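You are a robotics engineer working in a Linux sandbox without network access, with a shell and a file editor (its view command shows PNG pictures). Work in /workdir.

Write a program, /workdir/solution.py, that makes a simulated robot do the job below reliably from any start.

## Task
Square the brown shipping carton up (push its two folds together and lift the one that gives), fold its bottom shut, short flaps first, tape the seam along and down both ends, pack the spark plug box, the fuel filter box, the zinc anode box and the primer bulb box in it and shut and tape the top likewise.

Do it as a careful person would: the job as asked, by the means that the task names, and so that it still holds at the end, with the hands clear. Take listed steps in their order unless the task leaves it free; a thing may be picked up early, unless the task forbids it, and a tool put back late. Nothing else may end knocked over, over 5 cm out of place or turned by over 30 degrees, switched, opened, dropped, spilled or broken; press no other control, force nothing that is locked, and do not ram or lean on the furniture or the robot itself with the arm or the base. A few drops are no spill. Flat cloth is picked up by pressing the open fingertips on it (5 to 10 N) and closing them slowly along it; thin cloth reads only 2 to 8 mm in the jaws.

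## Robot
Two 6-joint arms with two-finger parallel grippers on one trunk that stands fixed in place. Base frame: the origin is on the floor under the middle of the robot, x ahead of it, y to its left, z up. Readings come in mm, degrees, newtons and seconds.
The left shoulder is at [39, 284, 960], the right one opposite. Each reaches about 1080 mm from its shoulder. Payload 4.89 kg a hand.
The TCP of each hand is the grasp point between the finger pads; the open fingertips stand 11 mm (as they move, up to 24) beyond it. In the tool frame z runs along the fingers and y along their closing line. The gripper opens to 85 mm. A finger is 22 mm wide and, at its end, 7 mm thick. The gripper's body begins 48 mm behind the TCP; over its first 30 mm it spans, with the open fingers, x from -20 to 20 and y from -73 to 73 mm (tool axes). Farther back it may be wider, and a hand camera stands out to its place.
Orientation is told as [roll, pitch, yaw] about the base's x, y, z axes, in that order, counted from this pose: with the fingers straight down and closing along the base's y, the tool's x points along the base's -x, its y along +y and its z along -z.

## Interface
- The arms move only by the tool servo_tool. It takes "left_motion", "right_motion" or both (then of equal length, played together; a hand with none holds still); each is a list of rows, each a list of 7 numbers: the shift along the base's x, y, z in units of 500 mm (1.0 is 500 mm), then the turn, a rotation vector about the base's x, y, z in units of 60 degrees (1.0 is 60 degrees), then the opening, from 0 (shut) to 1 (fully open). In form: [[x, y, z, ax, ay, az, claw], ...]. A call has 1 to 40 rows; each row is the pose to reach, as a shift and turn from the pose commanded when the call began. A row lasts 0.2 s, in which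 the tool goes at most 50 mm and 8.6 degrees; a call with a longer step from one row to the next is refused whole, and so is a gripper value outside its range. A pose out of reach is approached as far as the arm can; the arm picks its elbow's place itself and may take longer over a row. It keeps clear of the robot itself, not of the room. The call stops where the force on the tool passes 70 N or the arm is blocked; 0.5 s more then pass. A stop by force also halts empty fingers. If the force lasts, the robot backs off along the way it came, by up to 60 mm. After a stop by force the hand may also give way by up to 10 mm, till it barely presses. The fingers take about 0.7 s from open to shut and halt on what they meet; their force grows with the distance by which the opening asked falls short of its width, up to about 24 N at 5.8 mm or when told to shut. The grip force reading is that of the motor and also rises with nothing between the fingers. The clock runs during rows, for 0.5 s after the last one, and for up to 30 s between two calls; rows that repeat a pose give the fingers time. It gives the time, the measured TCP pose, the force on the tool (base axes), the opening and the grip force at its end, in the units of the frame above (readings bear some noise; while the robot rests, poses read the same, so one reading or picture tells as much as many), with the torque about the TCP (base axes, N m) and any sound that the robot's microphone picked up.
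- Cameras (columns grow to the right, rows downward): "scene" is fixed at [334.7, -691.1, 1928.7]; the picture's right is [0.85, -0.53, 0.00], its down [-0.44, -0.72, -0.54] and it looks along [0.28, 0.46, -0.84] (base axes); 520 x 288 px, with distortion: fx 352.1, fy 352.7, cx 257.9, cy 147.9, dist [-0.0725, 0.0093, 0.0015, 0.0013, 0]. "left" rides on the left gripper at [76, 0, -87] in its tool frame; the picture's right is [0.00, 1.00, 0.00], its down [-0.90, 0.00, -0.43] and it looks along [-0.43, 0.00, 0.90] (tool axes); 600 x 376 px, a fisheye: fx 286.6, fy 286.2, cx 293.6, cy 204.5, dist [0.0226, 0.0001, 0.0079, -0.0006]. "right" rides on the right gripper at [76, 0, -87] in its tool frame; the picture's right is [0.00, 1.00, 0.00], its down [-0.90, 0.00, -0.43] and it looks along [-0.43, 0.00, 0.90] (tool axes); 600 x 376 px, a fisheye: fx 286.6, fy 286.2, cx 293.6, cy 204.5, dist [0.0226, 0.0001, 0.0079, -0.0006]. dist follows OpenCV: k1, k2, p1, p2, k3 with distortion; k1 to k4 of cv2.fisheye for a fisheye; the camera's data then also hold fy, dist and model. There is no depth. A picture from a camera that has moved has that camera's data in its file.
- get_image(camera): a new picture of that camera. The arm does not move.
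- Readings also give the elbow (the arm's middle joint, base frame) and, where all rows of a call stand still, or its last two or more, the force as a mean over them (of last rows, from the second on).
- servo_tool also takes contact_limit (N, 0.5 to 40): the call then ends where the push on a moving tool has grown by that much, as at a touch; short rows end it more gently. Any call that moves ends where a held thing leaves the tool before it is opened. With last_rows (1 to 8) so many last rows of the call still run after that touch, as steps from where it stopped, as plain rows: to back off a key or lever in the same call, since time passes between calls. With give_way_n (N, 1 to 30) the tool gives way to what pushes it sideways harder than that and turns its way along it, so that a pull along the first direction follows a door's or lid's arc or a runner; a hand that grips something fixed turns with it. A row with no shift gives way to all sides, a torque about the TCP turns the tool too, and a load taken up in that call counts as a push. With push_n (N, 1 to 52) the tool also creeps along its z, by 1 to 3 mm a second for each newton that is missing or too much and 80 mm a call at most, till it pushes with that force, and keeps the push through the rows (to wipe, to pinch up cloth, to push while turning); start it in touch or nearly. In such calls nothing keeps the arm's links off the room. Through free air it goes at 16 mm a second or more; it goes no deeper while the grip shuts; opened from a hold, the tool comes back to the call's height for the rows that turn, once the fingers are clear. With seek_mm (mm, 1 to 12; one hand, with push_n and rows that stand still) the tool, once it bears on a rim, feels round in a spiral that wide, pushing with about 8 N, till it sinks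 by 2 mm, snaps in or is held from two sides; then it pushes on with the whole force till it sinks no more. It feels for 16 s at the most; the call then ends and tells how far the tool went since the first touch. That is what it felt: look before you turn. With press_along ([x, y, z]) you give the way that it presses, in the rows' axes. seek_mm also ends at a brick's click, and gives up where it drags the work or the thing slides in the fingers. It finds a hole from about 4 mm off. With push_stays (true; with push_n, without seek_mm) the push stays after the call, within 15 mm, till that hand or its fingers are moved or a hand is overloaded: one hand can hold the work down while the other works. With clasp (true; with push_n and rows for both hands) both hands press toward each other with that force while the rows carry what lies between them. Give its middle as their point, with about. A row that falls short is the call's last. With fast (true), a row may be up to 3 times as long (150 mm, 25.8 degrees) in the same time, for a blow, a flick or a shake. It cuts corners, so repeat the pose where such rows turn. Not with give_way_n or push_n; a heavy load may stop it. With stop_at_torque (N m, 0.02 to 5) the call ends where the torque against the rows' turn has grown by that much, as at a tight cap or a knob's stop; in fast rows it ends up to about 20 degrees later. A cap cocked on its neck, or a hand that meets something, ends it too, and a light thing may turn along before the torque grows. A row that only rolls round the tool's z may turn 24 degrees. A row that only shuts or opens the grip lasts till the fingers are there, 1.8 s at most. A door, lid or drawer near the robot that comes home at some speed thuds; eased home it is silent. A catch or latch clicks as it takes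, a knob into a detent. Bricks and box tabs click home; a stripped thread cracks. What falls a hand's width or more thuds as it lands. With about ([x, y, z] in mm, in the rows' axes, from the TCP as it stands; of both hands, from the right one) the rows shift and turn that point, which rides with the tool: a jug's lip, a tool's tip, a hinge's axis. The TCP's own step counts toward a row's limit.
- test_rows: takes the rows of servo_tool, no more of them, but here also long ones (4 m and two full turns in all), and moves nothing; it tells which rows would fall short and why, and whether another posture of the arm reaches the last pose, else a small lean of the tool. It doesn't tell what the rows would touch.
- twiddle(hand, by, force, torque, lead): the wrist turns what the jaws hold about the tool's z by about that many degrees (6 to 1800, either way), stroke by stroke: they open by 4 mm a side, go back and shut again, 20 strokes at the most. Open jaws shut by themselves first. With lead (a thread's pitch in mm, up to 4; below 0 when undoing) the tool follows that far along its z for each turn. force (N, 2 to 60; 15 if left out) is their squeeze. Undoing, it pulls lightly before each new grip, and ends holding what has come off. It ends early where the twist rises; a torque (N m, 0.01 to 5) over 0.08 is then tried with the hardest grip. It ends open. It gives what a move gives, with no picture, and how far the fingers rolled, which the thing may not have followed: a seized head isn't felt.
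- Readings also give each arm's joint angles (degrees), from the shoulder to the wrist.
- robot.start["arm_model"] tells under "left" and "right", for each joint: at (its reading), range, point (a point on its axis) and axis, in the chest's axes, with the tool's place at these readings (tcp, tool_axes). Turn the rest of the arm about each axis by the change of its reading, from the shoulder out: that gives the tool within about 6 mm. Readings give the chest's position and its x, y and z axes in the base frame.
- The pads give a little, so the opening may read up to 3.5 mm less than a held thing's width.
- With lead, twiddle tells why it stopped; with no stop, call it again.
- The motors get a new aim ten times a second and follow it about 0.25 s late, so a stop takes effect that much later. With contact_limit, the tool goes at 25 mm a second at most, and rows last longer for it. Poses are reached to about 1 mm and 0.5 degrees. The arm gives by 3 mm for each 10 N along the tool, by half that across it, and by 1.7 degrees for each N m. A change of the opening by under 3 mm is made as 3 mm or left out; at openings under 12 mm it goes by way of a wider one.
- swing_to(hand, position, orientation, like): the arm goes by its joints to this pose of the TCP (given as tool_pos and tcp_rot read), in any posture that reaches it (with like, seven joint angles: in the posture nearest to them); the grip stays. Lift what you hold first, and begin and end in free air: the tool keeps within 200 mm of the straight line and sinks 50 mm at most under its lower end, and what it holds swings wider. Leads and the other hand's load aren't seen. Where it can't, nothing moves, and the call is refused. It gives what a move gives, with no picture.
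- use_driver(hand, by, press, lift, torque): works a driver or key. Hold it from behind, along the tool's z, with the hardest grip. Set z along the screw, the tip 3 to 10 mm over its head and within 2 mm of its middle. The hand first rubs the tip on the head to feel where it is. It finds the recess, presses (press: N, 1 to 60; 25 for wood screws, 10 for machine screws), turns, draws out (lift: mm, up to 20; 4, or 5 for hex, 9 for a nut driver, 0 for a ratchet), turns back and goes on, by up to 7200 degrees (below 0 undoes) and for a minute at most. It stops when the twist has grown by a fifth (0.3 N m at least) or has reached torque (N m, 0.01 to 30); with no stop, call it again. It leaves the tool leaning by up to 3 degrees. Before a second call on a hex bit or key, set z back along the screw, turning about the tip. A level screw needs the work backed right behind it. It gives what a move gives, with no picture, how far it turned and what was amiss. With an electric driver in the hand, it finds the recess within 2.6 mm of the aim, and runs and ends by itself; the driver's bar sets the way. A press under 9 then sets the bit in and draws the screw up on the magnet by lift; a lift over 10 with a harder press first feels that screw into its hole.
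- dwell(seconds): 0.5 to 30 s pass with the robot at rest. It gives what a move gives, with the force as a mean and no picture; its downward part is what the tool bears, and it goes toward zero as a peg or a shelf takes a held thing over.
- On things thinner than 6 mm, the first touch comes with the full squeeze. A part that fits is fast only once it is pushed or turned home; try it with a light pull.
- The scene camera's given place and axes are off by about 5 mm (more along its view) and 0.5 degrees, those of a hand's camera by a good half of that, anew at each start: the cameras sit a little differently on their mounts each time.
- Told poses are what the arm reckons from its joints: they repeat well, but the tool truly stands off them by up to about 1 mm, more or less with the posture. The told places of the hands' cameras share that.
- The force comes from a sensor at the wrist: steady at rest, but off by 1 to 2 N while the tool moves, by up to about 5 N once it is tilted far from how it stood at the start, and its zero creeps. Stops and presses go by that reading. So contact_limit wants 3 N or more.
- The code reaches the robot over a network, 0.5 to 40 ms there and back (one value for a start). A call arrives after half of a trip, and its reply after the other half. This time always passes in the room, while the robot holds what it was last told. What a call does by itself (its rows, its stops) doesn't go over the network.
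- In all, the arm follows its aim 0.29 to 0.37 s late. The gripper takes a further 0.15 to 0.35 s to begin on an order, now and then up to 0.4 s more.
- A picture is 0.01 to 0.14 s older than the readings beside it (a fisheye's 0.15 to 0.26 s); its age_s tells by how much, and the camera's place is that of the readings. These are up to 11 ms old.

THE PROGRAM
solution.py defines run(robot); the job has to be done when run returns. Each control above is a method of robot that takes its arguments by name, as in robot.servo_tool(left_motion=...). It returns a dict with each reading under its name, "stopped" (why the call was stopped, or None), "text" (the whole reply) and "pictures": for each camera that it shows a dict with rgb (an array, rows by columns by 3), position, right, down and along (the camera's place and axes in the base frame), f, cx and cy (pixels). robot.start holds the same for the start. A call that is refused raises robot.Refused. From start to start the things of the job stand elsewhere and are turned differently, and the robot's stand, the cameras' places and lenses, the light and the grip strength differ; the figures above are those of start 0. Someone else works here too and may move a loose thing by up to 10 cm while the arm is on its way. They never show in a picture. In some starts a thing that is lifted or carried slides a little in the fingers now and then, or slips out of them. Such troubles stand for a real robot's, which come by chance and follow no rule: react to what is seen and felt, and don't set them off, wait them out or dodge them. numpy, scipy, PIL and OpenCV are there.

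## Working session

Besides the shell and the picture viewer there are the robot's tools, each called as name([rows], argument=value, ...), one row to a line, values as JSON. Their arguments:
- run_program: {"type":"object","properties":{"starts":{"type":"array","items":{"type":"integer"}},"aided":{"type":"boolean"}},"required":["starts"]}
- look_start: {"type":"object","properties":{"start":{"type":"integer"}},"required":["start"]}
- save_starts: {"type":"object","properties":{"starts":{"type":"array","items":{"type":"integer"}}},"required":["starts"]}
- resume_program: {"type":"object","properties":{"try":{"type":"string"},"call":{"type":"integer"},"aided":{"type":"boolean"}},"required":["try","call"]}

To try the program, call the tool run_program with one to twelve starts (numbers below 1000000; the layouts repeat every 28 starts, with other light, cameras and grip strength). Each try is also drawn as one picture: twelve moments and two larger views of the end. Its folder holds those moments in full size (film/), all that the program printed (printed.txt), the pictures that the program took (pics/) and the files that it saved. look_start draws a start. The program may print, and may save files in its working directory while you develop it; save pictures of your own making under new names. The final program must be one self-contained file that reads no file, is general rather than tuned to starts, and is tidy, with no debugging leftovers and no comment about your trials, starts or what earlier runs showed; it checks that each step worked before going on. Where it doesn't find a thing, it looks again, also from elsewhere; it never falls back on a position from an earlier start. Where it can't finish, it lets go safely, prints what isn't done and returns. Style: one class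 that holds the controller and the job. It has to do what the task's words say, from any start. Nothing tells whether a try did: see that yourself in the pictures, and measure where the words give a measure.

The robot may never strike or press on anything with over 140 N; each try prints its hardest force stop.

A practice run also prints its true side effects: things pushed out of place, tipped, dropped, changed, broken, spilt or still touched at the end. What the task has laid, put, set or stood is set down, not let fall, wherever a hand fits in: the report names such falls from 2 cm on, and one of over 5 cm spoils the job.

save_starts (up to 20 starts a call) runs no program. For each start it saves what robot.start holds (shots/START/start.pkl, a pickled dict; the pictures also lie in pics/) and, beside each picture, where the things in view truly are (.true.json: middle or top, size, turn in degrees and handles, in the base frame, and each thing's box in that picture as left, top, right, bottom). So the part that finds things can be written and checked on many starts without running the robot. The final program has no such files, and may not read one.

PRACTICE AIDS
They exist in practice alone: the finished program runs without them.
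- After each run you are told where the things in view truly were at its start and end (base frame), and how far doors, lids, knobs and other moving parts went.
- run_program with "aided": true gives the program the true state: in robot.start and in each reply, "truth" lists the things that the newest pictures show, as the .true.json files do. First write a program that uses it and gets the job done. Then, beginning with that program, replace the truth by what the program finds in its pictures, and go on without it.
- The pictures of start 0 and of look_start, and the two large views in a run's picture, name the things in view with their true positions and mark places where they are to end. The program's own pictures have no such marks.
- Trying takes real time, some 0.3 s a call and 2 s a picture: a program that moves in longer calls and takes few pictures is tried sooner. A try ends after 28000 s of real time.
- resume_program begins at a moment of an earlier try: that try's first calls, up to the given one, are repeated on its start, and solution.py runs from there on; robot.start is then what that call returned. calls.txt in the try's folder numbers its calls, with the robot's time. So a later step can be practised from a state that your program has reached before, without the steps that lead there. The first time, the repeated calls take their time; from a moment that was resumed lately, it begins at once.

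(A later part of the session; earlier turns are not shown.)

View /workdir/o.png

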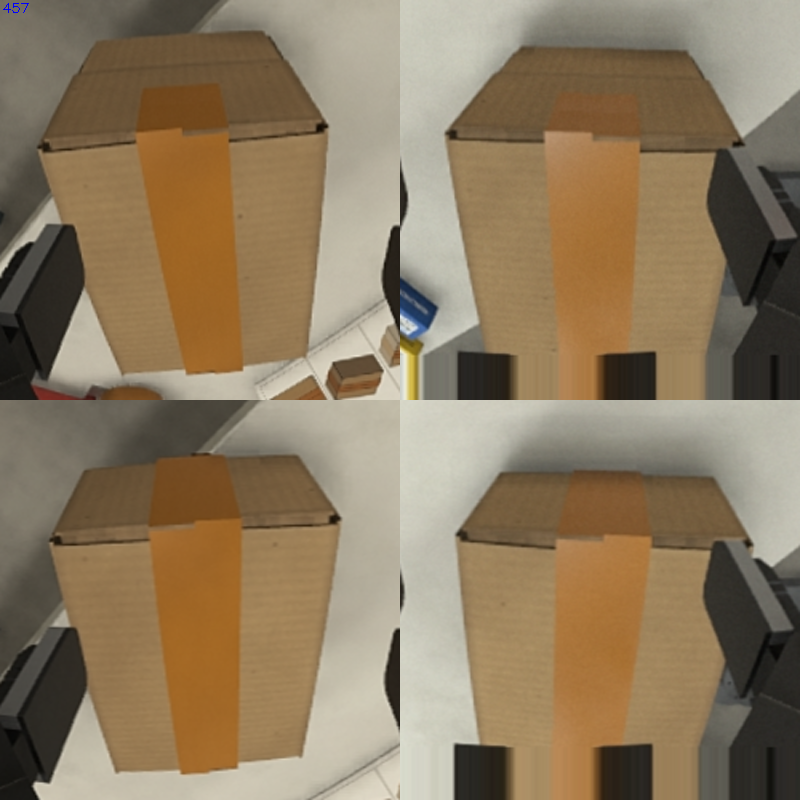

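run_program(starts=[430,422,7001,7002,7003,7004,7005,7006,7019,7020,7021,7023])

```text
start 430: the program ran to its end; ended at 817 s after 344 calls; force stops 0; side effects: none; picture: runs/069_start430/film.png
truly, at the start (base frame, mm): spark plug box middle [669.0, 348.0, 754.0], turned 60.0 degrees; brown shipping carton inside top [811.0, -50.0, 818.0], turned -120.0 degrees; fuel filter box middle [749.0, 105.0, 760.0], turned -161.0 degrees; zinc anode box middle [732.0, 202.0, 755.0], turned 119.0 degrees; primer bulb box middle [904.0, 153.0, 761.0], turned -60.0 degrees; brown shipping carton right bottom flap middle [682.0, -189.0, 744.0], turned to -0.0 degrees (shut 90.0, open 0.0); brown shipping carton back bottom flap middle [697.0, -157.0, 751.0], turned to 0.0 degrees (shut 90.0, open 0.0); brown shipping carton back wall middle [773.0, -202.0, 751.0], turned to 178.0 degrees (shut 90.0, open 0.0); brown shipping carton front bottom flap middle [772.0, -28.0, 742.0], turned to 0.0 degrees (shut 90.0, open 0.0); brown shipping carton back top flap middle [850.0, -247.0, 751.0], turned to 0.0 degrees (shut 90.0, open 0.0); brown shipping carton left bottom flap middle [793.0, 1.0, 748.0], turned to 0.0 degrees (shut 90.0, open 0.0)
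truly, at the end (base frame, mm): brown shipping carton middle [777.0, -59.0, 792.0], turned -45.0 degrees; brown shipping carton back top flap middle [696.0, -141.0, 843.0], turned to 89.8 degrees (shut 90.0, open 0.0); brown shipping carton right top flap middle [774.0, -167.0, 839.0], turned to 89.7 degrees (shut 90.0, open 0.0)
truly, parts that move: brown shipping carton right bottom flap turns from 90 (shut) to 0 (open) degrees: -0 at the start, -0 to 93.1 on the way, 89.7 at the end; brown shipping carton back bottom flap turns from 90 (shut) to 0 (open) degrees: 0 at the start, -0.3 to 90.3 on the way, 90 at the end; brown shipping carton back wall turns from 90 (shut) to 0 (open) degrees: 178 at the start, 45 to 178 on the way, 90.8 at the end; brown shipping carton front bottom flap turns from 90 (shut) to 0 (open) degrees: 0 at the start, -0.1 to 90.2 on the way, 90 at the end; brown shipping carton back top flap turns from 90 (shut) to 0 (open) degrees: 0 at the start, -1.7 to 90.1 on the way, 89.8 at the end; brown shipping carton left bottom flap turns from 90 (shut) to 0 (open) degrees: 0 at the start, 0 to 92.8 on the way, 89.7 at the end; brown shipping carton left wall turns from 90 (shut) to 0 (open) degrees: 2 at the start, 2 to 135 on the way, 89.2 at the end; brown shipping carton left top flap turns from 90 (shut) to 0 (open) degrees: 0 at the start, 0 to 90 on the way, 89.7 at the end
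The carton is packed and taped.

start 422: the program ran to its end; ended at 826 s after 347 calls; force stops 0; side effects: none; picture: runs/069_start422/film.png
truly, at the start (base frame, mm): brown shipping carton middle [740.0, -147.0, 742.0], turned -67.0 degrees; spark plug box middle [799.0, 163.0, 754.0], turned -113.0 degrees; brown shipping carton inside top [699.0, -165.0, 818.0], turned -67.0 degrees; fuel filter box middle [762.0, 292.0, 760.0], turned -69.0 degrees; zinc anode box middle [849.0, 45.0, 755.0], turned -157.0 degrees; primer bulb box middle [923.0, 169.0, 761.0], turned 35.0 degrees; brown shipping carton back bottom flap middle [718.0, -320.0, 751.0], turned to 0.0 degrees (shut 90.0, open 0.0); brown shipping carton back wall middle [799.0, -285.0, 751.0], turned to 178.0 degrees (shut 90.0, open 0.0); brown shipping carton front bottom flap middle [659.0, -182.0, 742.0], turned to 0.0 degrees (shut 90.0, open 0.0); brown shipping carton left bottom flap middle [648.0, -149.0, 748.0], turned to 0.0 degrees (shut 90.0, open 0.0); brown shipping carton left wall middle [726.0, -115.0, 748.0], turned to 2.0 degrees (shut 90.0, open 0.0); brown shipping carton back top flap middle [881.0, -250.0, 751.0], turned to 0.0 degrees (shut 90.0, open 0.0); brown shipping carton front top flap middle [822.0, -112.0, 742.0], turned to 0.0 degrees (shut 90.0, open 0.0); brown shipping carton left top flap middle [804.0, -81.0, 748.0], turned to 0.0 degrees (shut 90.0, open 0.0); red tape gun middle [841.0, -593.0, 769.0], turned 6.0 degrees; carton leaflet middle [1073.0, -277.0, 873.0], turned -96.0 degrees
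truly, at the end (base frame, mm): brown shipping carton middle [779.0, -60.0, 792.0], turned -46.0 degrees; brown shipping carton back top flap middle [698.0, -142.0, 843.0], turned to 90.0 degrees (shut 90.0, open 0.0); brown shipping carton right top flap middle [775.0, -168.0, 839.0], turned to 89.8 degrees (shut 90.0, open 0.0)
truly, parts that move: brown shipping carton back bottom flap turns from 90 (shut) to 0 (open) degrees: 0 at the start, -0.2 to 90.3 on the way, 90 at the end; brown shipping carton back wall turns from 90 (shut) to 0 (open) degrees: 178 at the start, 45 to 178 on the way, 90.9 at the end; brown shipping carton front bottom flap turns from 90 (shut) to 0 (open) degrees: 0 at the start, 0 to 90.3 on the way, 90 at the end; brown shipping carton left bottom flap turns from 90 (shut) to 0 (open) degrees: 0 at the start, 0 to 93.3 on the way, 89.7 at the end; brown shipping carton left wall turns from 90 (shut) to 0 (open) degrees: 2 at the start, 2 to 135 on the way, 89.1 at the end; brown shipping carton back top flap turns from 90 (shut) to 0 (open) degrees: 0 at the start, -1.1 to 90.3 on the way, 90 at the end; brown shipping carton front top flap turns from 90 (shut) to 0 (open) degrees: 0 at the start, 0 to 90.3 on the way, 90.1 at the end; brown shipping carton left top flap turns from 90 (shut) to 0 (open) degrees: 0 at the start, 0 to 91.5 on the way, 89.8 at the end
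The carton is packed and taped.

start 7001: the program ran to its end; ended at 1084 s after 457 calls; force stops 0; side effects: none; picture: runs/069_start7001/film.png
truly, at the start (base frame, mm): brown shipping carton middle [784.0, -94.0, 742.0], turned -67.0 degrees; spark plug box middle [656.0, 81.0, 754.0], turned -169.0 degrees; brown shipping carton inside top [743.0, -111.0, 818.0], turned -67.0 degrees; fuel filter box middle [654.0, 192.0, 760.0], turned 12.0 degrees; zinc anode box middle [763.0, 149.0, 755.0], turned -86.0 degrees; primer bulb box middle [893.0, 122.0, 761.0], turned -168.0 degrees; brown shipping carton front bottom flap middle [702.0, -128.0, 742.0], turned to 0.0 degrees (shut 90.0, open 0.0); brown shipping carton left bottom flap middle [692.0, -95.0, 748.0], turned to 0.0 degrees (shut 90.0, open 0.0); brown shipping carton back bottom flap middle [760.0, -266.0, 751.0], turned to 0.0 degrees (shut 90.0, open 0.0); brown shipping carton left wall middle [770.0, -61.0, 748.0], turned to 2.0 degrees (shut 90.0, open 0.0); brown shipping carton back wall middle [842.0, -232.0, 751.0], turned to 178.0 degrees (shut 90.0, open 0.0); brown shipping carton left top flap middle [848.0, -28.0, 748.0], turned to 0.0 degrees (shut 90.0, open 0.0); brown shipping carton front top flap middle [865.0, -59.0, 742.0], turned to 0.0 degrees (shut 90.0, open 0.0); brown shipping carton back top flap middle [924.0, -197.0, 751.0], turned to 0.0 degrees (shut 90.0, open 0.0); red tape gun middle [835.0, -455.0, 769.0], turned 15.0 degrees
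truly, at the end (base frame, mm): brown shipping carton middle [779.0, -62.0, 792.0], turned -45.0 degrees; brown shipping carton back top flap middle [697.0, -143.0, 843.0], turned to 89.8 degrees (shut 90.0, open 0.0); brown shipping carton right top flap middle [776.0, -169.0, 839.0], turned to 89.7 degrees (shut 90.0, open 0.0)
truly, parts that move: brown shipping carton front bottom flap turns from 90 (shut) to 0 (open) degrees: 0 at the start, 0 to 90.3 on the way, 90 at the end; brown shipping carton left bottom flap turns from 90 (shut) to 0 (open) degrees: 0 at the start, 0 to 93.6 on the way, 89.7 at the end; brown shipping carton back bottom flap turns from 90 (shut) to 0 (open) degrees: 0 at the start, -0.2 to 90.3 on the way, 90 at the end; brown shipping carton left wall turns from 90 (shut) to 0 (open) degrees: 2 at the start, 2 to 135 on the way, 89.7 at the end; brown shipping carton back wall turns from 90 (shut) to 0 (open) degrees: 178 at the start, 45 to 178 on the way, 90.3 at the end; brown shipping carton left top flap turns from 90 (shut) to 0 (open) degrees: 0 at the start, 0 to 91 on the way, 89.7 at the end; brown shipping carton front top flap turns from 90 (shut) to 0 (open) degrees: 0 at the start, 0 to 90.3 on the way, 90 at the end; brown shipping carton back top flap turns from 90 (shut) to 0 (open) degrees: 0 at the start, -2 to 90.1 on the way, 89.8 at the end
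Trouble while trying to make room for the carton: stopped in row 6 (left hand): the held thing left the tool; the commanded pose is now the measured one
Trouble while trying to shut and tape the bottom: stopped in row 8 (right hand): the held thing left the tool; the commanded pose is now the measured one
Trouble while trying to pack the zinc anode box: stopped in row 10 (left hand): the held thing left the tool; the commanded pose is now the measured one
Trouble while trying to pack the zinc anode box: stopped in row 4 (left hand): the held thing left the tool; the commanded pose is now the measured one
The carton is packed and taped.

start 7002: the program ran to its end; ended at 834 s after 355 calls; force stops 0; side effects: none; picture: runs/069_start7002/film.png
truly, at the start (base frame, mm): brown shipping carton middle [740.0, -147.0, 742.0], turned -67.0 degrees; spark plug box middle [799.0, 163.0, 754.0], turned -113.0 degrees; brown shipping carton inside top [699.0, -165.0, 818.0], turned -67.0 degrees; fuel filter box middle [762.0, 292.0, 760.0], turned -69.0 degrees; zinc anode box middle [849.0, 45.0, 755.0], turned -157.0 degrees; primer bulb box middle [923.0, 169.0, 761.0], turned 35.0 degrees; brown shipping carton back bottom flap middle [718.0, -320.0, 751.0], turned to 0.0 degrees (shut 90.0, open 0.0); brown shipping carton front bottom flap middle [659.0, -182.0, 742.0], turned to 0.0 degrees (shut 90.0, open 0.0); brown shipping carton left bottom flap middle [648.0, -149.0, 748.0], turned to 0.0 degrees (shut 90.0, open 0.0); brown shipping carton back wall middle [799.0, -285.0, 751.0], turned to 178.0 degrees (shut 90.0, open 0.0); brown shipping carton left wall middle [726.0, -115.0, 748.0], turned to 2.0 degrees (shut 90.0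, open 0.0); brown shipping carton back top flap middle [881.0, -250.0, 751.0], turned to 0.0 degrees (shut 90.0, open 0.0); brown shipping carton front top flap middle [822.0, -112.0, 742.0], turned to 0.0 degrees (shut 90.0, open 0.0); brown shipping carton left top flap middle [804.0, -81.0, 748.0], turned to 0.0 degrees (shut 90.0, open 0.0)
truly, at the end (base frame, mm): brown shipping carton middle [778.0, -61.0, 792.0], turned -45.0 degrees; brown shipping carton back top flap middle [698.0, -144.0, 843.0], turned to 90.0 degrees (shut 90.0, open 0.0); brown shipping carton right top flap middle [776.0, -168.0, 839.0], turned to 89.8 degrees (shut 90.0, open 0.0)
truly, parts that move: brown shipping carton back bottom flap turns from 90 (shut) to 0 (open) degrees: 0 at the start, -0.3 to 90.3 on the way, 90 at the end; brown shipping carton front bottom flap turns from 90 (shut) to 0 (open) degrees: 0 at the start, 0 to 90.3 on the way, 90 at the end; brown shipping carton left bottom flap turns from 90 (shut) to 0 (open) degrees: 0 at the start, 0 to 93.5 on the way, 89.7 at the end; brown shipping carton back wall turns from 90 (shut) to 0 (open) degrees: 178 at the start, 45 to 178 on the way, 90.8 at the end; brown shipping carton left wall turns from 90 (shut) to 0 (open) degrees: 2 at the start, 2 to 135 on the way, 89.2 at the end; brown shipping carton back top flap turns from 90 (shut) to 0 (open) degrees: 0 at the start, -1.8 to 90.3 on the way, 90 at the end; brown shipping carton front top flap turns from 90 (shut) to 0 (open) degrees: 0 at the start, 0 to 90.3 on the way, 90.1 at the end; brown shipping carton left top flap turns from 90 (shut) to 0 (open) degrees: 0 at the start, 0 to 91.6 on the way, 89.8 at the end
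The carton is packed and taped.

start 7003: the program ran to its end; ended at 890 s after 381 calls; force stops 0; side effects: none; picture: runs/069_start7003/film.png
truly, at the start (base frame, mm): brown shipping carton middle [850.0, -233.0, 742.0], turned -111.0 degrees; spark plug box middle [802.0, 250.0, 754.0], turned 41.0 degrees; brown shipping carton inside top [808.0, -217.0, 818.0], turned -111.0 degrees; fuel filter box middle [865.0, 143.0, 760.0], turned -90.0 degrees; zinc anode box middle [754.0, 2.0, 755.0], turned -111.0 degrees; primer bulb box middle [992.0, -19.0, 761.0], turned 0.0 degrees; brown shipping carton back bottom flap middle [714.0, -342.0, 751.0], turned to 0.0 degrees (shut 90.0, open 0.0); brown shipping carton right bottom flap middle [705.0, -376.0, 744.0], turned to -0.0 degrees (shut 90.0, open 0.0); brown shipping carton front bottom flap middle [766.0, -202.0, 742.0], turned to 0.0 degrees (shut 90.0, open 0.0); brown shipping carton left bottom flap middle [782.0, -170.0, 748.0], turned to 0.0 degrees (shut 90.0, open 0.0); brown shipping carton back wall middle [797.0, -373.0, 751.0], turned to 178.0 degrees (shut 90.0, open 0.0); brown shipping carton left wall middle [862.0, -200.0, 748.0], turned to 2.0 degrees (shut 90.0, open 0.0); brown shipping carton back top flap middle [880.0, -404.0, 751.0], turned to 0.0 degrees (shut 90.0, open 0.0); brown shipping carton front top flap middle [933.0, -264.0, 742.0], turned to 0.0 degrees (shut 90.0, open 0.0)
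truly, at the end (base frame, mm): brown shipping carton middle [776.0, -55.0, 792.0], turned -46.0 degrees; brown shipping carton back top flap middle [697.0, -139.0, 843.0], turned to 89.8 degrees (shut 90.0, open 0.0); brown shipping carton right top flap middle [773.0, -164.0, 839.0], turned to 89.7 degrees (shut 90.0, open 0.0)
truly, parts that move: brown shipping carton back bottom flap turns from 90 (shut) to 0 (open) degrees: 0 at the start, -0.5 to 90.3 on the way, 90 at the end; brown shipping carton right bottom flap turns from 90 (shut) to 0 (open) degrees: -0 at the start, -0 to 94.8 on the way, 89.7 at the end; brown shipping carton front bottom flap turns from 90 (shut) to 0 (open) degrees: 0 at the start, -0.1 to 90.2 on the way, 90 at the end; brown shipping carton left bottom flap turns from 90 (shut) to 0 (open) degrees: 0 at the start, 0 to 90 on the way, 89.7 at the end; brown shipping carton back wall turns from 90 (shut) to 0 (open) degrees: 178 at the start, 45 to 178 on the way, 92.2 at the end; brown shipping carton left wall turns from 90 (shut) to 0 (open) degrees: 2 at the start, 2 to 135 on the way, 87.8 at the end; brown shipping carton back top flap turns from 90 (shut) to 0 (open) degrees: 0 at the start, -1.2 to 90.1 on the way, 89.8 at the end; brown shipping carton front top flap turns from 90 (shut) to 0 (open) degrees: 0 at the start, 0 to 90.3 on the way, 90 at the end
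Trouble while trying to make room for the carton: there is nothing firm under the fingers
The carton is packed and taped.

start 7004: the program ran to its end; ended at 924 s after 382 calls; force stops 0; side effects: none; picture: runs/069_start7004/film.png
truly, at the start (base frame, mm): spark plug box middle [681.0, 80.0, 754.0], turned -11.0 degrees; brown shipping carton inside top [856.0, -269.0, 818.0], turned -129.0 degrees; fuel filter box middle [839.0, 106.0, 760.0], turned -75.0 degrees; zinc anode box middle [753.0, -25.0, 755.0], turned 159.0 degrees; primer bulb box middle [925.0, -24.0, 761.0], turned 5.0 degrees; brown shipping carton right bottom flap middle [708.0, -387.0, 744.0], turned to -0.0 degrees (shut 90.0, open 0.0); brown shipping carton back bottom flap middle [727.0, -358.0, 751.0], turned to 0.0 degrees (shut 90.0, open 0.0); brown shipping carton back wall middle [796.0, -413.0, 751.0], turned to 178.0 degrees (shut 90.0, open 0.0); brown shipping carton back top flap middle [865.0, -469.0, 751.0], turned to 0.0 degrees (shut 90.0, open 0.0); brown shipping carton front bottom flap middle [821.0, -241.0, 742.0], turned to 0.0 degrees (shut 90.0, open 0.0); red tape gun middle [837.0, -650.0, 769.0], turned 9.0 degrees; brown shipping carton left bottom flap middle [846.0, -216.0, 748.0], turned to 0.0 degrees (shut 90.0, open 0.0); brown shipping carton left wall middle [912.0, -269.0, 748.0], turned to 2.0 degrees (shut 90.0, open 0.0)
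truly, at the end (base frame, mm): brown shipping carton middle [777.0, -60.0, 792.0], turned -45.0 degrees; brown shipping carton back top flap middle [697.0, -143.0, 843.0], turned to 90.0 degrees (shut 90.0, open 0.0); brown shipping carton right top flap middle [775.0, -167.0, 839.0], turned to 89.8 degrees (shut 90.0, open 0.0)
truly, parts that move: brown shipping carton right bottom flap turns from 90 (shut) to 0 (open) degrees: -0 at the start, -0 to 94.8 on the way, 89.7 at the end; brown shipping carton back bottom flap turns from 90 (shut) to 0 (open) degrees: 0 at the start, -0.1 to 90.3 on the way, 90 at the end; brown shipping carton back wall turns from 90 (shut) to 0 (open) degrees: 178 at the start, 45 to 178 on the way, 90.7 at the end; brown shipping carton back top flap turns from 90 (shut) to 0 (open) degrees: 0 at the start, -2 to 90.3 on the way, 90 at the end; brown shipping carton front bottom flap turns from 90 (shut) to 0 (open) degrees: 0 at the start, -0.1 to 90.3 on the way, 90 at the end; brown shipping carton left bottom flap turns from 90 (shut) to 0 (open) degrees: 0 at the start, 0 to 94.1 on the way, 89.7 at the end; brown shipping carton left wall turns from 90 (shut) to 0 (open) degrees: 2 at the start, 2 to 135 on the way, 89.3 at the end; brown shipping carton left top flap turns from 90 (shut) to 0 (open) degrees: 0 at the start, 0 to 92.5 on the way, 89.8 at the end
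The carton is packed and taped.

start 7005: the program ran to its end; ended at 998 s after 426 calls; force stops 0; side effects: none; picture: runs/069_start7005/film.png
truly, at the start (base frame, mm): brown shipping carton middle [696.0, -278.0, 742.0], turned -84.0 degrees; spark plug box middle [660.0, -69.0, 754.0], turned -69.0 degrees; brown shipping carton inside top [651.0, -282.0, 818.0], turned -84.0 degrees; fuel filter box middle [757.0, 162.0, 760.0], turned 151.0 degrees; zinc anode box middle [759.0, -5.0, 755.0], turned 25.0 degrees; primer bulb box middle [887.0, 114.0, 761.0], turned 133.0 degrees; brown shipping carton back wall middle [711.0, -427.0, 751.0], turned to 178.0 degrees (shut 90.0, open 0.0); brown shipping carton back bottom flap middle [623.0, -436.0, 751.0], turned to 0.0 degrees (shut 90.0, open 0.0); brown shipping carton back top flap middle [800.0, -417.0, 751.0], turned to 0.0 degrees (shut 90.0, open 0.0); brown shipping carton front bottom flap middle [607.0, -287.0, 742.0], turned to 0.0 degrees (shut 90.0, open 0.0); brown shipping carton left bottom flap middle [607.0, -252.0, 748.0], turned to 0.0 degrees (shut 90.0, open 0.0); brown shipping carton left wall middle [692.0, -243.0, 748.0], turned to 2.0 degrees (shut 90.0, open 0.0); brown shipping carton front top flap middle [784.0, -268.0, 742.0], turned to 0.0 degrees (shut 90.0, open 0.0); brown shipping carton left top flap middle [776.0, -234.0, 748.0], turned to 0.0 degrees (shut 90.0, open 0.0); red tape gun middle [827.0, -670.0, 769.0], turned 20.0 degrees
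truly, at the end (base frame, mm): brown shipping carton middle [776.0, -59.0, 792.0], turned -45.0 degrees; brown shipping carton back top flap middle [695.0, -142.0, 843.0], turned to 89.7 degrees (shut 90.0, open 0.0); brown shipping carton right top flap middle [774.0, -166.0, 839.0], turned to 89.7 degrees (shut 90.0, open 0.0)
truly, parts that move: brown shipping carton back wall turns from 90 (shut) to 0 (open) degrees: 178 at the start, 45 to 178 on the way, 90.5 at the end; brown shipping carton back bottom flap turns from 90 (shut) to 0 (open) degrees: 0 at the start, 0 to 90.3 on the way, 90 at the end; brown shipping carton back top flap turns from 90 (shut) to 0 (open) degrees: 0 at the start, -1.8 to 90 on the way, 89.7 at the end; brown shipping carton front bottom flap turns from 90 (shut) to 0 (open) degrees: 0 at the start, 0 to 90.3 on the way, 90 at the end; brown shipping carton left bottom flap turns from 90 (shut) to 0 (open) degrees: 0 at the start, 0 to 93.2 on the way, 89.7 at the end; brown shipping carton left wall turns from 90 (shut) to 0 (open) degrees: 2 at the start, 2 to 135 on the way, 89.5 at the end; brown shipping carton front top flap turns from 90 (shut) to 0 (open) degrees: 0 at the start, -0.2 to 90.3 on the way, 90 at the end; brown shipping carton left top flap turns from 90 (shut) to 0 (open) degrees: 0 at the start, 0 to 91.4 on the way, 89.7 at the end
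Trouble while trying to make room for the carton: stopped in row 6 (left hand): the held thing left the tool; the commanded pose is now the measured one
Trouble while trying to make room for the carton: stopped in row 5 (left hand): the held thing left the tool; the commanded pose is now the measured one
Trouble while trying to shut and tape the top: stopped in row 16 (right hand): the held thing left the tool; the commanded pose is now the measured one
The carton is packed and taped.

start 7006: the program ran to its end; ended at 933 s after 406 calls; force stops 0; side effects: none; picture: runs/069_start7006/film.png
truly, at the start (base frame, mm): spark plug box middle [729.0, -10.0, 754.0], turned 92.0 degrees; brown shipping carton inside top [784.0, -209.0, 818.0], turned -93.0 degrees; fuel filter box middle [957.0, 154.0, 760.0], turned -145.0 degrees; zinc anode box middle [850.0, 15.0, 755.0], turned -95.0 degrees; primer bulb box middle [984.0, -2.0, 761.0], turned -79.0 degrees; brown shipping carton back bottom flap middle [732.0, -357.0, 751.0], turned to 0.0 degrees (shut 90.0, open 0.0); brown shipping carton front bottom flap middle [740.0, -207.0, 742.0], turned to 0.0 degrees (shut 90.0, open 0.0); brown shipping carton left bottom flap middle [745.0, -172.0, 748.0], turned to 0.0 degrees (shut 90.0, open 0.0); brown shipping carton back wall middle [821.0, -361.0, 751.0], turned to 178.0 degrees (shut 90.0, open 0.0); brown shipping carton right wall middle [819.0, -396.0, 744.0], turned to 2.0 degrees (shut 90.0, open 0.0); brown shipping carton left wall middle [830.0, -176.0, 748.0], turned to 2.0 degrees (shut 90.0, open 0.0); brown shipping carton back top flap middle [910.0, -365.0, 751.0], turned to 0.0 degrees (shut 90.0, open 0.0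); brown shipping carton front top flap middle [917.0, -216.0, 742.0], turned to 0.0 degrees (shut 90.0, open 0.0); brown shipping carton left top flap middle [915.0, -181.0, 748.0], turned to 0.0 degrees (shut 90.0, open 0.0)
truly, at the end (base frame, mm): brown shipping carton middle [811.0, -58.0, 792.0], turned -46.0 degrees; brown shipping carton back top flap middle [729.0, -140.0, 843.0], turned to 90.0 degrees (shut 90.0, open 0.0)
truly, parts that move: brown shipping carton back bottom flap turns from 90 (shut) to 0 (open) degrees: 0 at the start, -0.3 to 90.3 on the way, 90 at the end; brown shipping carton front bottom flap turns from 90 (shut) to 0 (open) degrees: 0 at the start, -0.1 to 90.2 on the way, 90 at the end; brown shipping carton left bottom flap turns from 90 (shut) to 0 (open) degrees: 0 at the start, 0 to 93.5 on the way, 89.7 at the end; brown shipping carton back wall turns from 90 (shut) to 0 (open) degrees: 178 at the start, 45 to 178 on the way, 91.3 at the end; brown shipping carton right wall turns from 90 (shut) to 0 (open) degrees: 2 at the start, 2 to 135 on the way, 88.7 at the end; brown shipping carton left wall turns from 90 (shut) to 0 (open) degrees: 2 at the start, 2 to 135 on the way, 88.7 at the end; brown shipping carton back top flap turns from 90 (shut) to 0 (open) degrees: 0 at the start, -1.7 to 90.3 on the way, 90 at the end; brown shipping carton front top flap turns from 90 (shut) to 0 (open) degrees: 0 at the start, 0 to 90.3 on the way, 90.1 at the end
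Trouble while trying to shut and tape the bottom: stopped in row 24 (right hand): the held thing left the tool; the commanded pose is now the measured one
The carton is packed and taped.

start 7019: the program ran to its end; ended at 855 s after 363 calls; force stops 0; side effects: none; picture: runs/069_start7019/film.png
truly, at the start (base frame, mm): brown shipping carton middle [726.0, -182.0, 742.0], turned -93.0 degrees; spark plug box middle [713.0, 103.0, 754.0], turned -32.0 degrees; brown shipping carton inside top [681.0, -180.0, 818.0], turned -93.0 degrees; fuel filter box middle [685.0, 259.0, 760.0], turned 172.0 degrees; zinc anode box middle [789.0, 224.0, 755.0], turned 17.0 degrees; primer bulb box middle [861.0, 39.0, 761.0], turned -10.0 degrees; brown shipping carton back bottom flap middle [630.0, -327.0, 751.0], turned to 0.0 degrees (shut 90.0, open 0.0); brown shipping carton back wall middle [719.0, -331.0, 751.0], turned to 178.0 degrees (shut 90.0, open 0.0); brown shipping carton back top flap middle [808.0, -335.0, 751.0], turned to 0.0 degrees (shut 90.0, open 0.0); brown shipping carton front bottom flap middle [637.0, -178.0, 742.0], turned to 0.0 degrees (shut 90.0, open 0.0); brown shipping carton left bottom flap middle [643.0, -143.0, 748.0], turned to 0.0 degrees (shut 90.0, open 0.0); red tape gun middle [760.0, -583.0, 769.0], turned 11.0 degrees; brown shipping carton left wall middle [728.0, -146.0, 748.0], turned to 2.0 degrees (shut 90.0, open 0.0); brown shipping carton front top flap middle [815.0, -186.0, 742.0], turned to 0.0 degrees (shut 90.0, open 0.0); brown shipping carton left top flap middle [812.0, -150.0, 748.0], turned to 0.0 degrees (shut 90.0, open 0.0)
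truly, at the end (base frame, mm): brown shipping carton middle [780.0, -62.0, 792.0], turned -46.0 degrees; brown shipping carton back top flap middle [698.0, -143.0, 843.0], turned to 90.0 degrees (shut 90.0, open 0.0); brown shipping carton right top flap middle [776.0, -169.0, 839.0], turned to 89.8 degrees (shut 90.0, open 0.0)
truly, parts that move: brown shipping carton back bottom flap turns from 90 (shut) to 0 (open) degrees: 0 at the start, -0.1 to 90.3 on the way, 90 at the end; brown shipping carton back wall turns from 90 (shut) to 0 (open) degrees: 178 at the start, 45 to 178 on the way, 90.5 at the end; brown shipping carton back top flap turns from 90 (shut) to 0 (open) degrees: 0 at the start, -2 to 90.3 on the way, 90 at the end; brown shipping carton front bottom flap turns from 90 (shut) to 0 (open) degrees: 0 at the start, 0 to 90.3 on the way, 90 at the end; brown shipping carton left bottom flap turns from 90 (shut) to 0 (open) degrees: 0 at the start, 0 to 93.3 on the way, 89.7 at the end; brown shipping carton left wall turns from 90 (shut) to 0 (open) degrees: 2 at the start, 2 to 135 on the way, 89.5 at the end; brown shipping carton front top flap turns from 90 (shut) to 0 (open) degrees: 0 at the start, -0.1 to 90.3 on the way, 90.1 at the end; brown shipping carton left top flap turns from 90 (shut) to 0 (open) degrees: 0 at the start, 0 to 92.7 on the way, 89.8 at the end
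Trouble while trying to pack the spark plug box: stopped in row 6 (left hand): the held thing left the tool; the commanded pose is now the measured one
The carton is packed and taped.

start 7020: the program ran to its end; ended at 874 s after 363 calls; force stops 0; side effects: none; picture: runs/069_start7020/film.png
truly, at the start (base frame, mm): brown shipping carton middle [775.0, -45.0, 742.0], turned -90.0 degrees; spark plug box middle [653.0, 298.0, 754.0], turned 78.0 degrees; brown shipping carton inside top [730.0, -45.0, 818.0], turned -90.0 degrees; fuel filter box middle [782.0, 233.0, 760.0], turned -82.0 degrees; zinc anode box middle [946.0, 152.0, 755.0], turned -36.0 degrees; primer bulb box middle [643.0, 135.0, 761.0], turned 31.0 degrees; brown shipping carton back bottom flap middle [686.0, -195.0, 751.0], turned to 0.0 degrees (shut 90.0, open 0.0); brown shipping carton front bottom flap middle [686.0, -45.0, 742.0], turned to 0.0 degrees (shut 90.0, open 0.0); brown shipping carton left bottom flap middle [690.0, -10.0, 748.0], turned to 0.0 degrees (shut 90.0, open 0.0); brown shipping carton back wall middle [775.0, -195.0, 751.0], turned to 178.0 degrees (shut 90.0, open 0.0); brown shipping carton left wall middle [775.0, -10.0, 748.0], turned to 2.0 degrees (shut 90.0, open 0.0)
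truly, at the end (base frame, mm): brown shipping carton middle [777.0, -58.0, 792.0], turned -45.0 degrees; brown shipping carton back top flap middle [696.0, -140.0, 843.0], turned to 90.0 degrees (shut 90.0, open 0.0); brown shipping carton right top flap middle [776.0, -165.0, 839.0], turned to 89.8 degrees (shut 90.0, open 0.0)
truly, parts that move: brown shipping carton back bottom flap turns from 90 (shut) to 0 (open) degrees: 0 at the start, 0 to 90.3 on the way, 90 at the end; brown shipping carton front bottom flap turns from 90 (shut) to 0 (open) degrees: 0 at the start, 0 to 90.3 on the way, 90 at the end; brown shipping carton left bottom flap turns from 90 (shut) to 0 (open) degrees: 0 at the start, 0 to 94.1 on the way, 89.7 at the end; brown shipping carton back wall turns from 90 (shut) to 0 (open) degrees: 178 at the start, 45 to 178 on the way, 90 at the end; brown shipping carton left wall turns from 90 (shut) to 0 (open) degrees: 2 at the start, 2 to 135 on the way, 90 at the end; brown shipping carton left top flap turns from 90 (shut) to 0 (open) degrees: 0 at the start, 0 to 90 on the way, 89.8 at the end; brown shipping carton front top flap turns from 90 (shut) to 0 (open) degrees: 0 at the start, 0 to 90.3 on the way, 90.1 at the end; brown shipping carton back top flap turns from 90 (shut) to 0 (open) degrees: 0 at the start, -1.6 to 90.3 on the way, 90 at the end
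The carton is packed and taped.

start 7021: the program ran to its end; ended at 165 s after 78 calls; force stops 0; side effects: none; picture: runs/069_start7021/film.png
truly, at the start (base frame, mm): brown shipping carton middle [818.0, -152.0, 742.0], turned -87.0 degrees; spark plug box middle [758.0, 39.0, 754.0], turned 30.0 degrees; brown shipping carton inside top [774.0, -155.0, 818.0], turned -87.0 degrees; fuel filter box middle [778.0, 240.0, 760.0], turned -159.0 degrees; zinc anode box middle [887.0, 35.0, 755.0], turned -101.0 degrees; primer bulb box middle [986.0, 220.0, 761.0], turned 133.0 degrees; brown shipping carton front bottom flap middle [730.0, -157.0, 742.0], turned to 0.0 degrees (shut 90.0, open 0.0); brown shipping carton left bottom flap middle [732.0, -121.0, 748.0], turned to 0.0 degrees (shut 90.0, open 0.0); brown shipping carton back bottom flap middle [737.0, -306.0, 751.0], turned to 0.0 degrees (shut 90.0, open 0.0); brown shipping carton left wall middle [817.0, -117.0, 748.0], turned to 2.0 degrees (shut 90.0, open 0.0)
truly, at the end (base frame, mm): brown shipping carton middle [818.0, -152.0, 742.0], turned -87.0 degrees; spark plug box middle [733.0, 390.0, 754.0], turned -180.0 degrees; brown shipping carton inside top [774.0, -155.0, 818.0], turned -87.0 degrees; fuel filter box middle [839.0, 307.0, 760.0], turned -163.0 degrees; zinc anode box middle [883.0, 405.0, 755.0], turned 0.0 degrees; primer bulb box middle [986.0, 220.0, 761.0], turned 133.0 degrees
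truly, parts that move: brown shipping carton front bottom flap turns from 90 (shut) to 0 (open) degrees: 0 at the start, 0 to 0 on the way, 0 at the end; brown shipping carton left bottom flap turns from 90 (shut) to 0 (open) degrees: 0 at the start, 0 to 0 on the way, 0 at the end; brown shipping carton back bottom flap turns from 90 (shut) to 0 (open) degrees: 0 at the start, 0 to 0 on the way, 0 at the end; brown shipping carton left wall turns from 90 (shut) to 0 (open) degrees: 2 at the start, 2 to 2 on the way, 2 at the end; brown shipping carton left top flap turns from 90 (shut) to 0 (open) degrees: 0 at the start, 0 to 0 on the way, 0 at the end; brown shipping carton front top flap turns from 90 (shut) to 0 (open) degrees: 0 at the start, 0 to 0 on the way, 0 at the end; brown shipping carton back wall turns from 90 (shut) to 0 (open) degrees: 178 at the start, 178 to 178 on the way, 178 at the end; brown shipping carton back top flap turns from 90 (shut) to 0 (open) degrees: 0 at the start, 0 to 0 on the way, 0 at the end
Trouble while trying to make room for the carton: there is no room for the primer bulb box
Trouble while trying to make room for the carton: there is no room for the primer bulb box
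Trouble while trying to make room for the carton: there is no room for the primer bulb box
Trouble while trying to make room for the carton: there is no room for the primer bulb box
Not done: make room for the carton, square the carton up, stand the carton bottom up, turn the carton for taping, shut and tape the bottom, turn the carton back, lay the carton on its side, stand the carton upright, pack the spark plug box, pack the fuel filter box, pack the zinc anode box, pack the primer bulb box, turn the packed carton, shut and tape the top, clear the hands

start 7023: the program ran to its end; ended at 882 s after 383 calls; force stops 0; side effects: none; picture: runs/069_start7023/film.png
truly, at the start (base frame, mm): brown shipping carton middle [746.0, -164.0, 742.0], turned -9.0 degrees; spark plug box middle [674.0, 195.0, 754.0], turned -94.0 degrees; brown shipping carton inside top [739.0, -208.0, 818.0], turned -9.0 degrees; fuel filter box middle [755.0, 340.0, 760.0], turned 177.0 degrees; zinc anode box middle [748.0, 106.0, 755.0], turned -94.0 degrees; primer bulb box middle [891.0, 60.0, 761.0], turned 13.0 degrees; brown shipping carton left bottom flap middle [698.0, -242.0, 748.0], turned to 0.0 degrees (shut 90.0, open 0.0); brown shipping carton front bottom flap middle [732.0, -251.0, 742.0], turned to 0.0 degrees (shut 90.0, open 0.0); brown shipping carton left wall middle [712.0, -158.0, 748.0], turned to 2.0 degrees (shut 90.0, open 0.0); brown shipping carton left top flap middle [726.0, -74.0, 748.0], turned to 0.0 degrees (shut 90.0, open 0.0); red tape gun middle [801.0, -428.0, 769.0], turned 36.0 degrees; brown shipping carton front top flap middle [761.0, -76.0, 742.0], turned to 0.0 degrees (shut 90.0, open 0.0); brown shipping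 carton back bottom flap middle [880.0, -275.0, 751.0], turned to 0.0 degrees (shut 90.0, open 0.0); brown shipping carton back wall middle [894.0, -188.0, 751.0], turned to 178.0 degrees (shut 90.0, open 0.0)
truly, at the end (base frame, mm): brown shipping carton middle [778.0, -60.0, 792.0], turned -45.0 degrees; brown shipping carton back top flap middle [698.0, -143.0, 843.0], turned to 90.0 degrees (shut 90.0, open 0.0); brown shipping carton right top flap middle [777.0, -167.0, 839.0], turned to 89.8 degrees (shut 90.0, open 0.0)
truly, parts that move: brown shipping carton left bottom flap turns from 90 (shut) to 0 (open) degrees: 0 at the start, 0 to 93.1 on the way, 89.7 at the end; brown shipping carton front bottom flap turns from 90 (shut) to 0 (open) degrees: 0 at the start, 0 to 90.1 on the way, 90 at the end; brown shipping carton left wall turns from 90 (shut) to 0 (open) degrees: 2 at the start, 2 to 135 on the way, 89.6 at the end; brown shipping carton left top flap turns from 90 (shut) to 0 (open) degrees: 0 at the start, 0 to 91.8 on the way, 89.8 at the end; brown shipping carton front top flap turns from 90 (shut) to 0 (open) degrees: 0 at the start, -0.2 to 90.3 on the way, 90.1 at the end; brown shipping carton back bottom flap turns from 90 (shut) to 0 (open) degrees: 0 at the start, 0 to 90.3 on the way, 90 at the end; brown shipping carton back wall turns from 90 (shut) to 0 (open) degrees: 178 at the start, 45 to 178 on the way, 90.4 at the end; brown shipping carton back top flap turns from 90 (shut) to 0 (open) degrees: 0 at the start, -1.8 to 90.3 on the way, 90 at the end
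The carton is packed and taped.
```

```bash
cd /workdir && ls && wc -l src/*.py && grep -n "free_spot\|def clear_table\|in_the_way\|REACH" src/*.py
```

```text
a.txt
arm2.py
b.txt
base.py
c.py
cam.py
chk.py
chk1.py
dev_tail.py
dry.py
dv.py
e1.py
e2.py
ed.py
exp_tail.py
fin.py
final_052.py
final_059.py
final_062.py
final_067.py
kin.py
l1.txt
l2.txt
l3.txt
lay.py
layouts.pkl
leaf.py
lg.sh
lib.py
mk.py
mkstate.py
mont.py
o.png
o1.txt
o2.png
o2.txt
o207.png
o350.png
off.py
p1.py
pics
probe.py
runs
shots
show.sh
sm.sh
solution.py
src
src_042
src_051
src_058
src_067
start0
t1.py
t10.py
t11.py
t12.py
t13.py
t14.py
t15.py
t16.py
t17.py
t18.py
t19.py
t2.py
t20.py
t21.py
t22.py
t23.py
t24.py
t25.py
t26.py
t27.py
t28.py
t29.py
t3.py
t30.py
t31.py
t32.py
t33.py
t34.py
t35.py
t36.py
t37.py
t38.py
t4.py
t5.py
t6.py
t7.py
t8.py
t9.py
tile.py
v
  275 src/a_head.py
  196 src/b_ctrl.py
  172 src/c_see.py
  729 src/d_job.py
    4 src/e_run.py
 1376 total
src/a_head.py:18:REACH = 890.0                       # of an upright hand, from the foot of its arm
src/b_ctrl.py:184:        slope = np.clip((self.distance(hand, point) - REACH + 20) / WRIST, 0.1, 0.62)
src/d_job.py:21:    def in_the_way(self, patch):
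src/d_job.py:36:    def free_spot(self, name):
src/d_job.py:41:                  if self.distance("left", spot) < REACH - 20]
src/d_job.py:45:                if not (self.in_the_way(footprint(place, vec(*size) + 20))
src/d_job.py:56:    def clear_table(self):
src/d_job.py:62:                         if self.in_the_way(footprint(place, vec(*size))) or not self.grasp(name)]
src/d_job.py:68:                self.put_box(name, self.free_spot(name))
src/d_job.py:98:            if (self.distance("left", tip) < REACH + 15 and abs(self.wrist_roll("left", pose)) < 165
src/d_job.py:109:                way = self.free_spot(name)[0] - place[0]
src/d_job.py:210:                return 3 * max(farthest - REACH - 90, 0) - apart - np.hypot(*contact[:2])
src/d_job.py:559:            elif self.distance("right", middle + axes @ HANDLE) > REACH + 10:
src/d_job.py:688:            place = self.free_spot(self.lifted)
```

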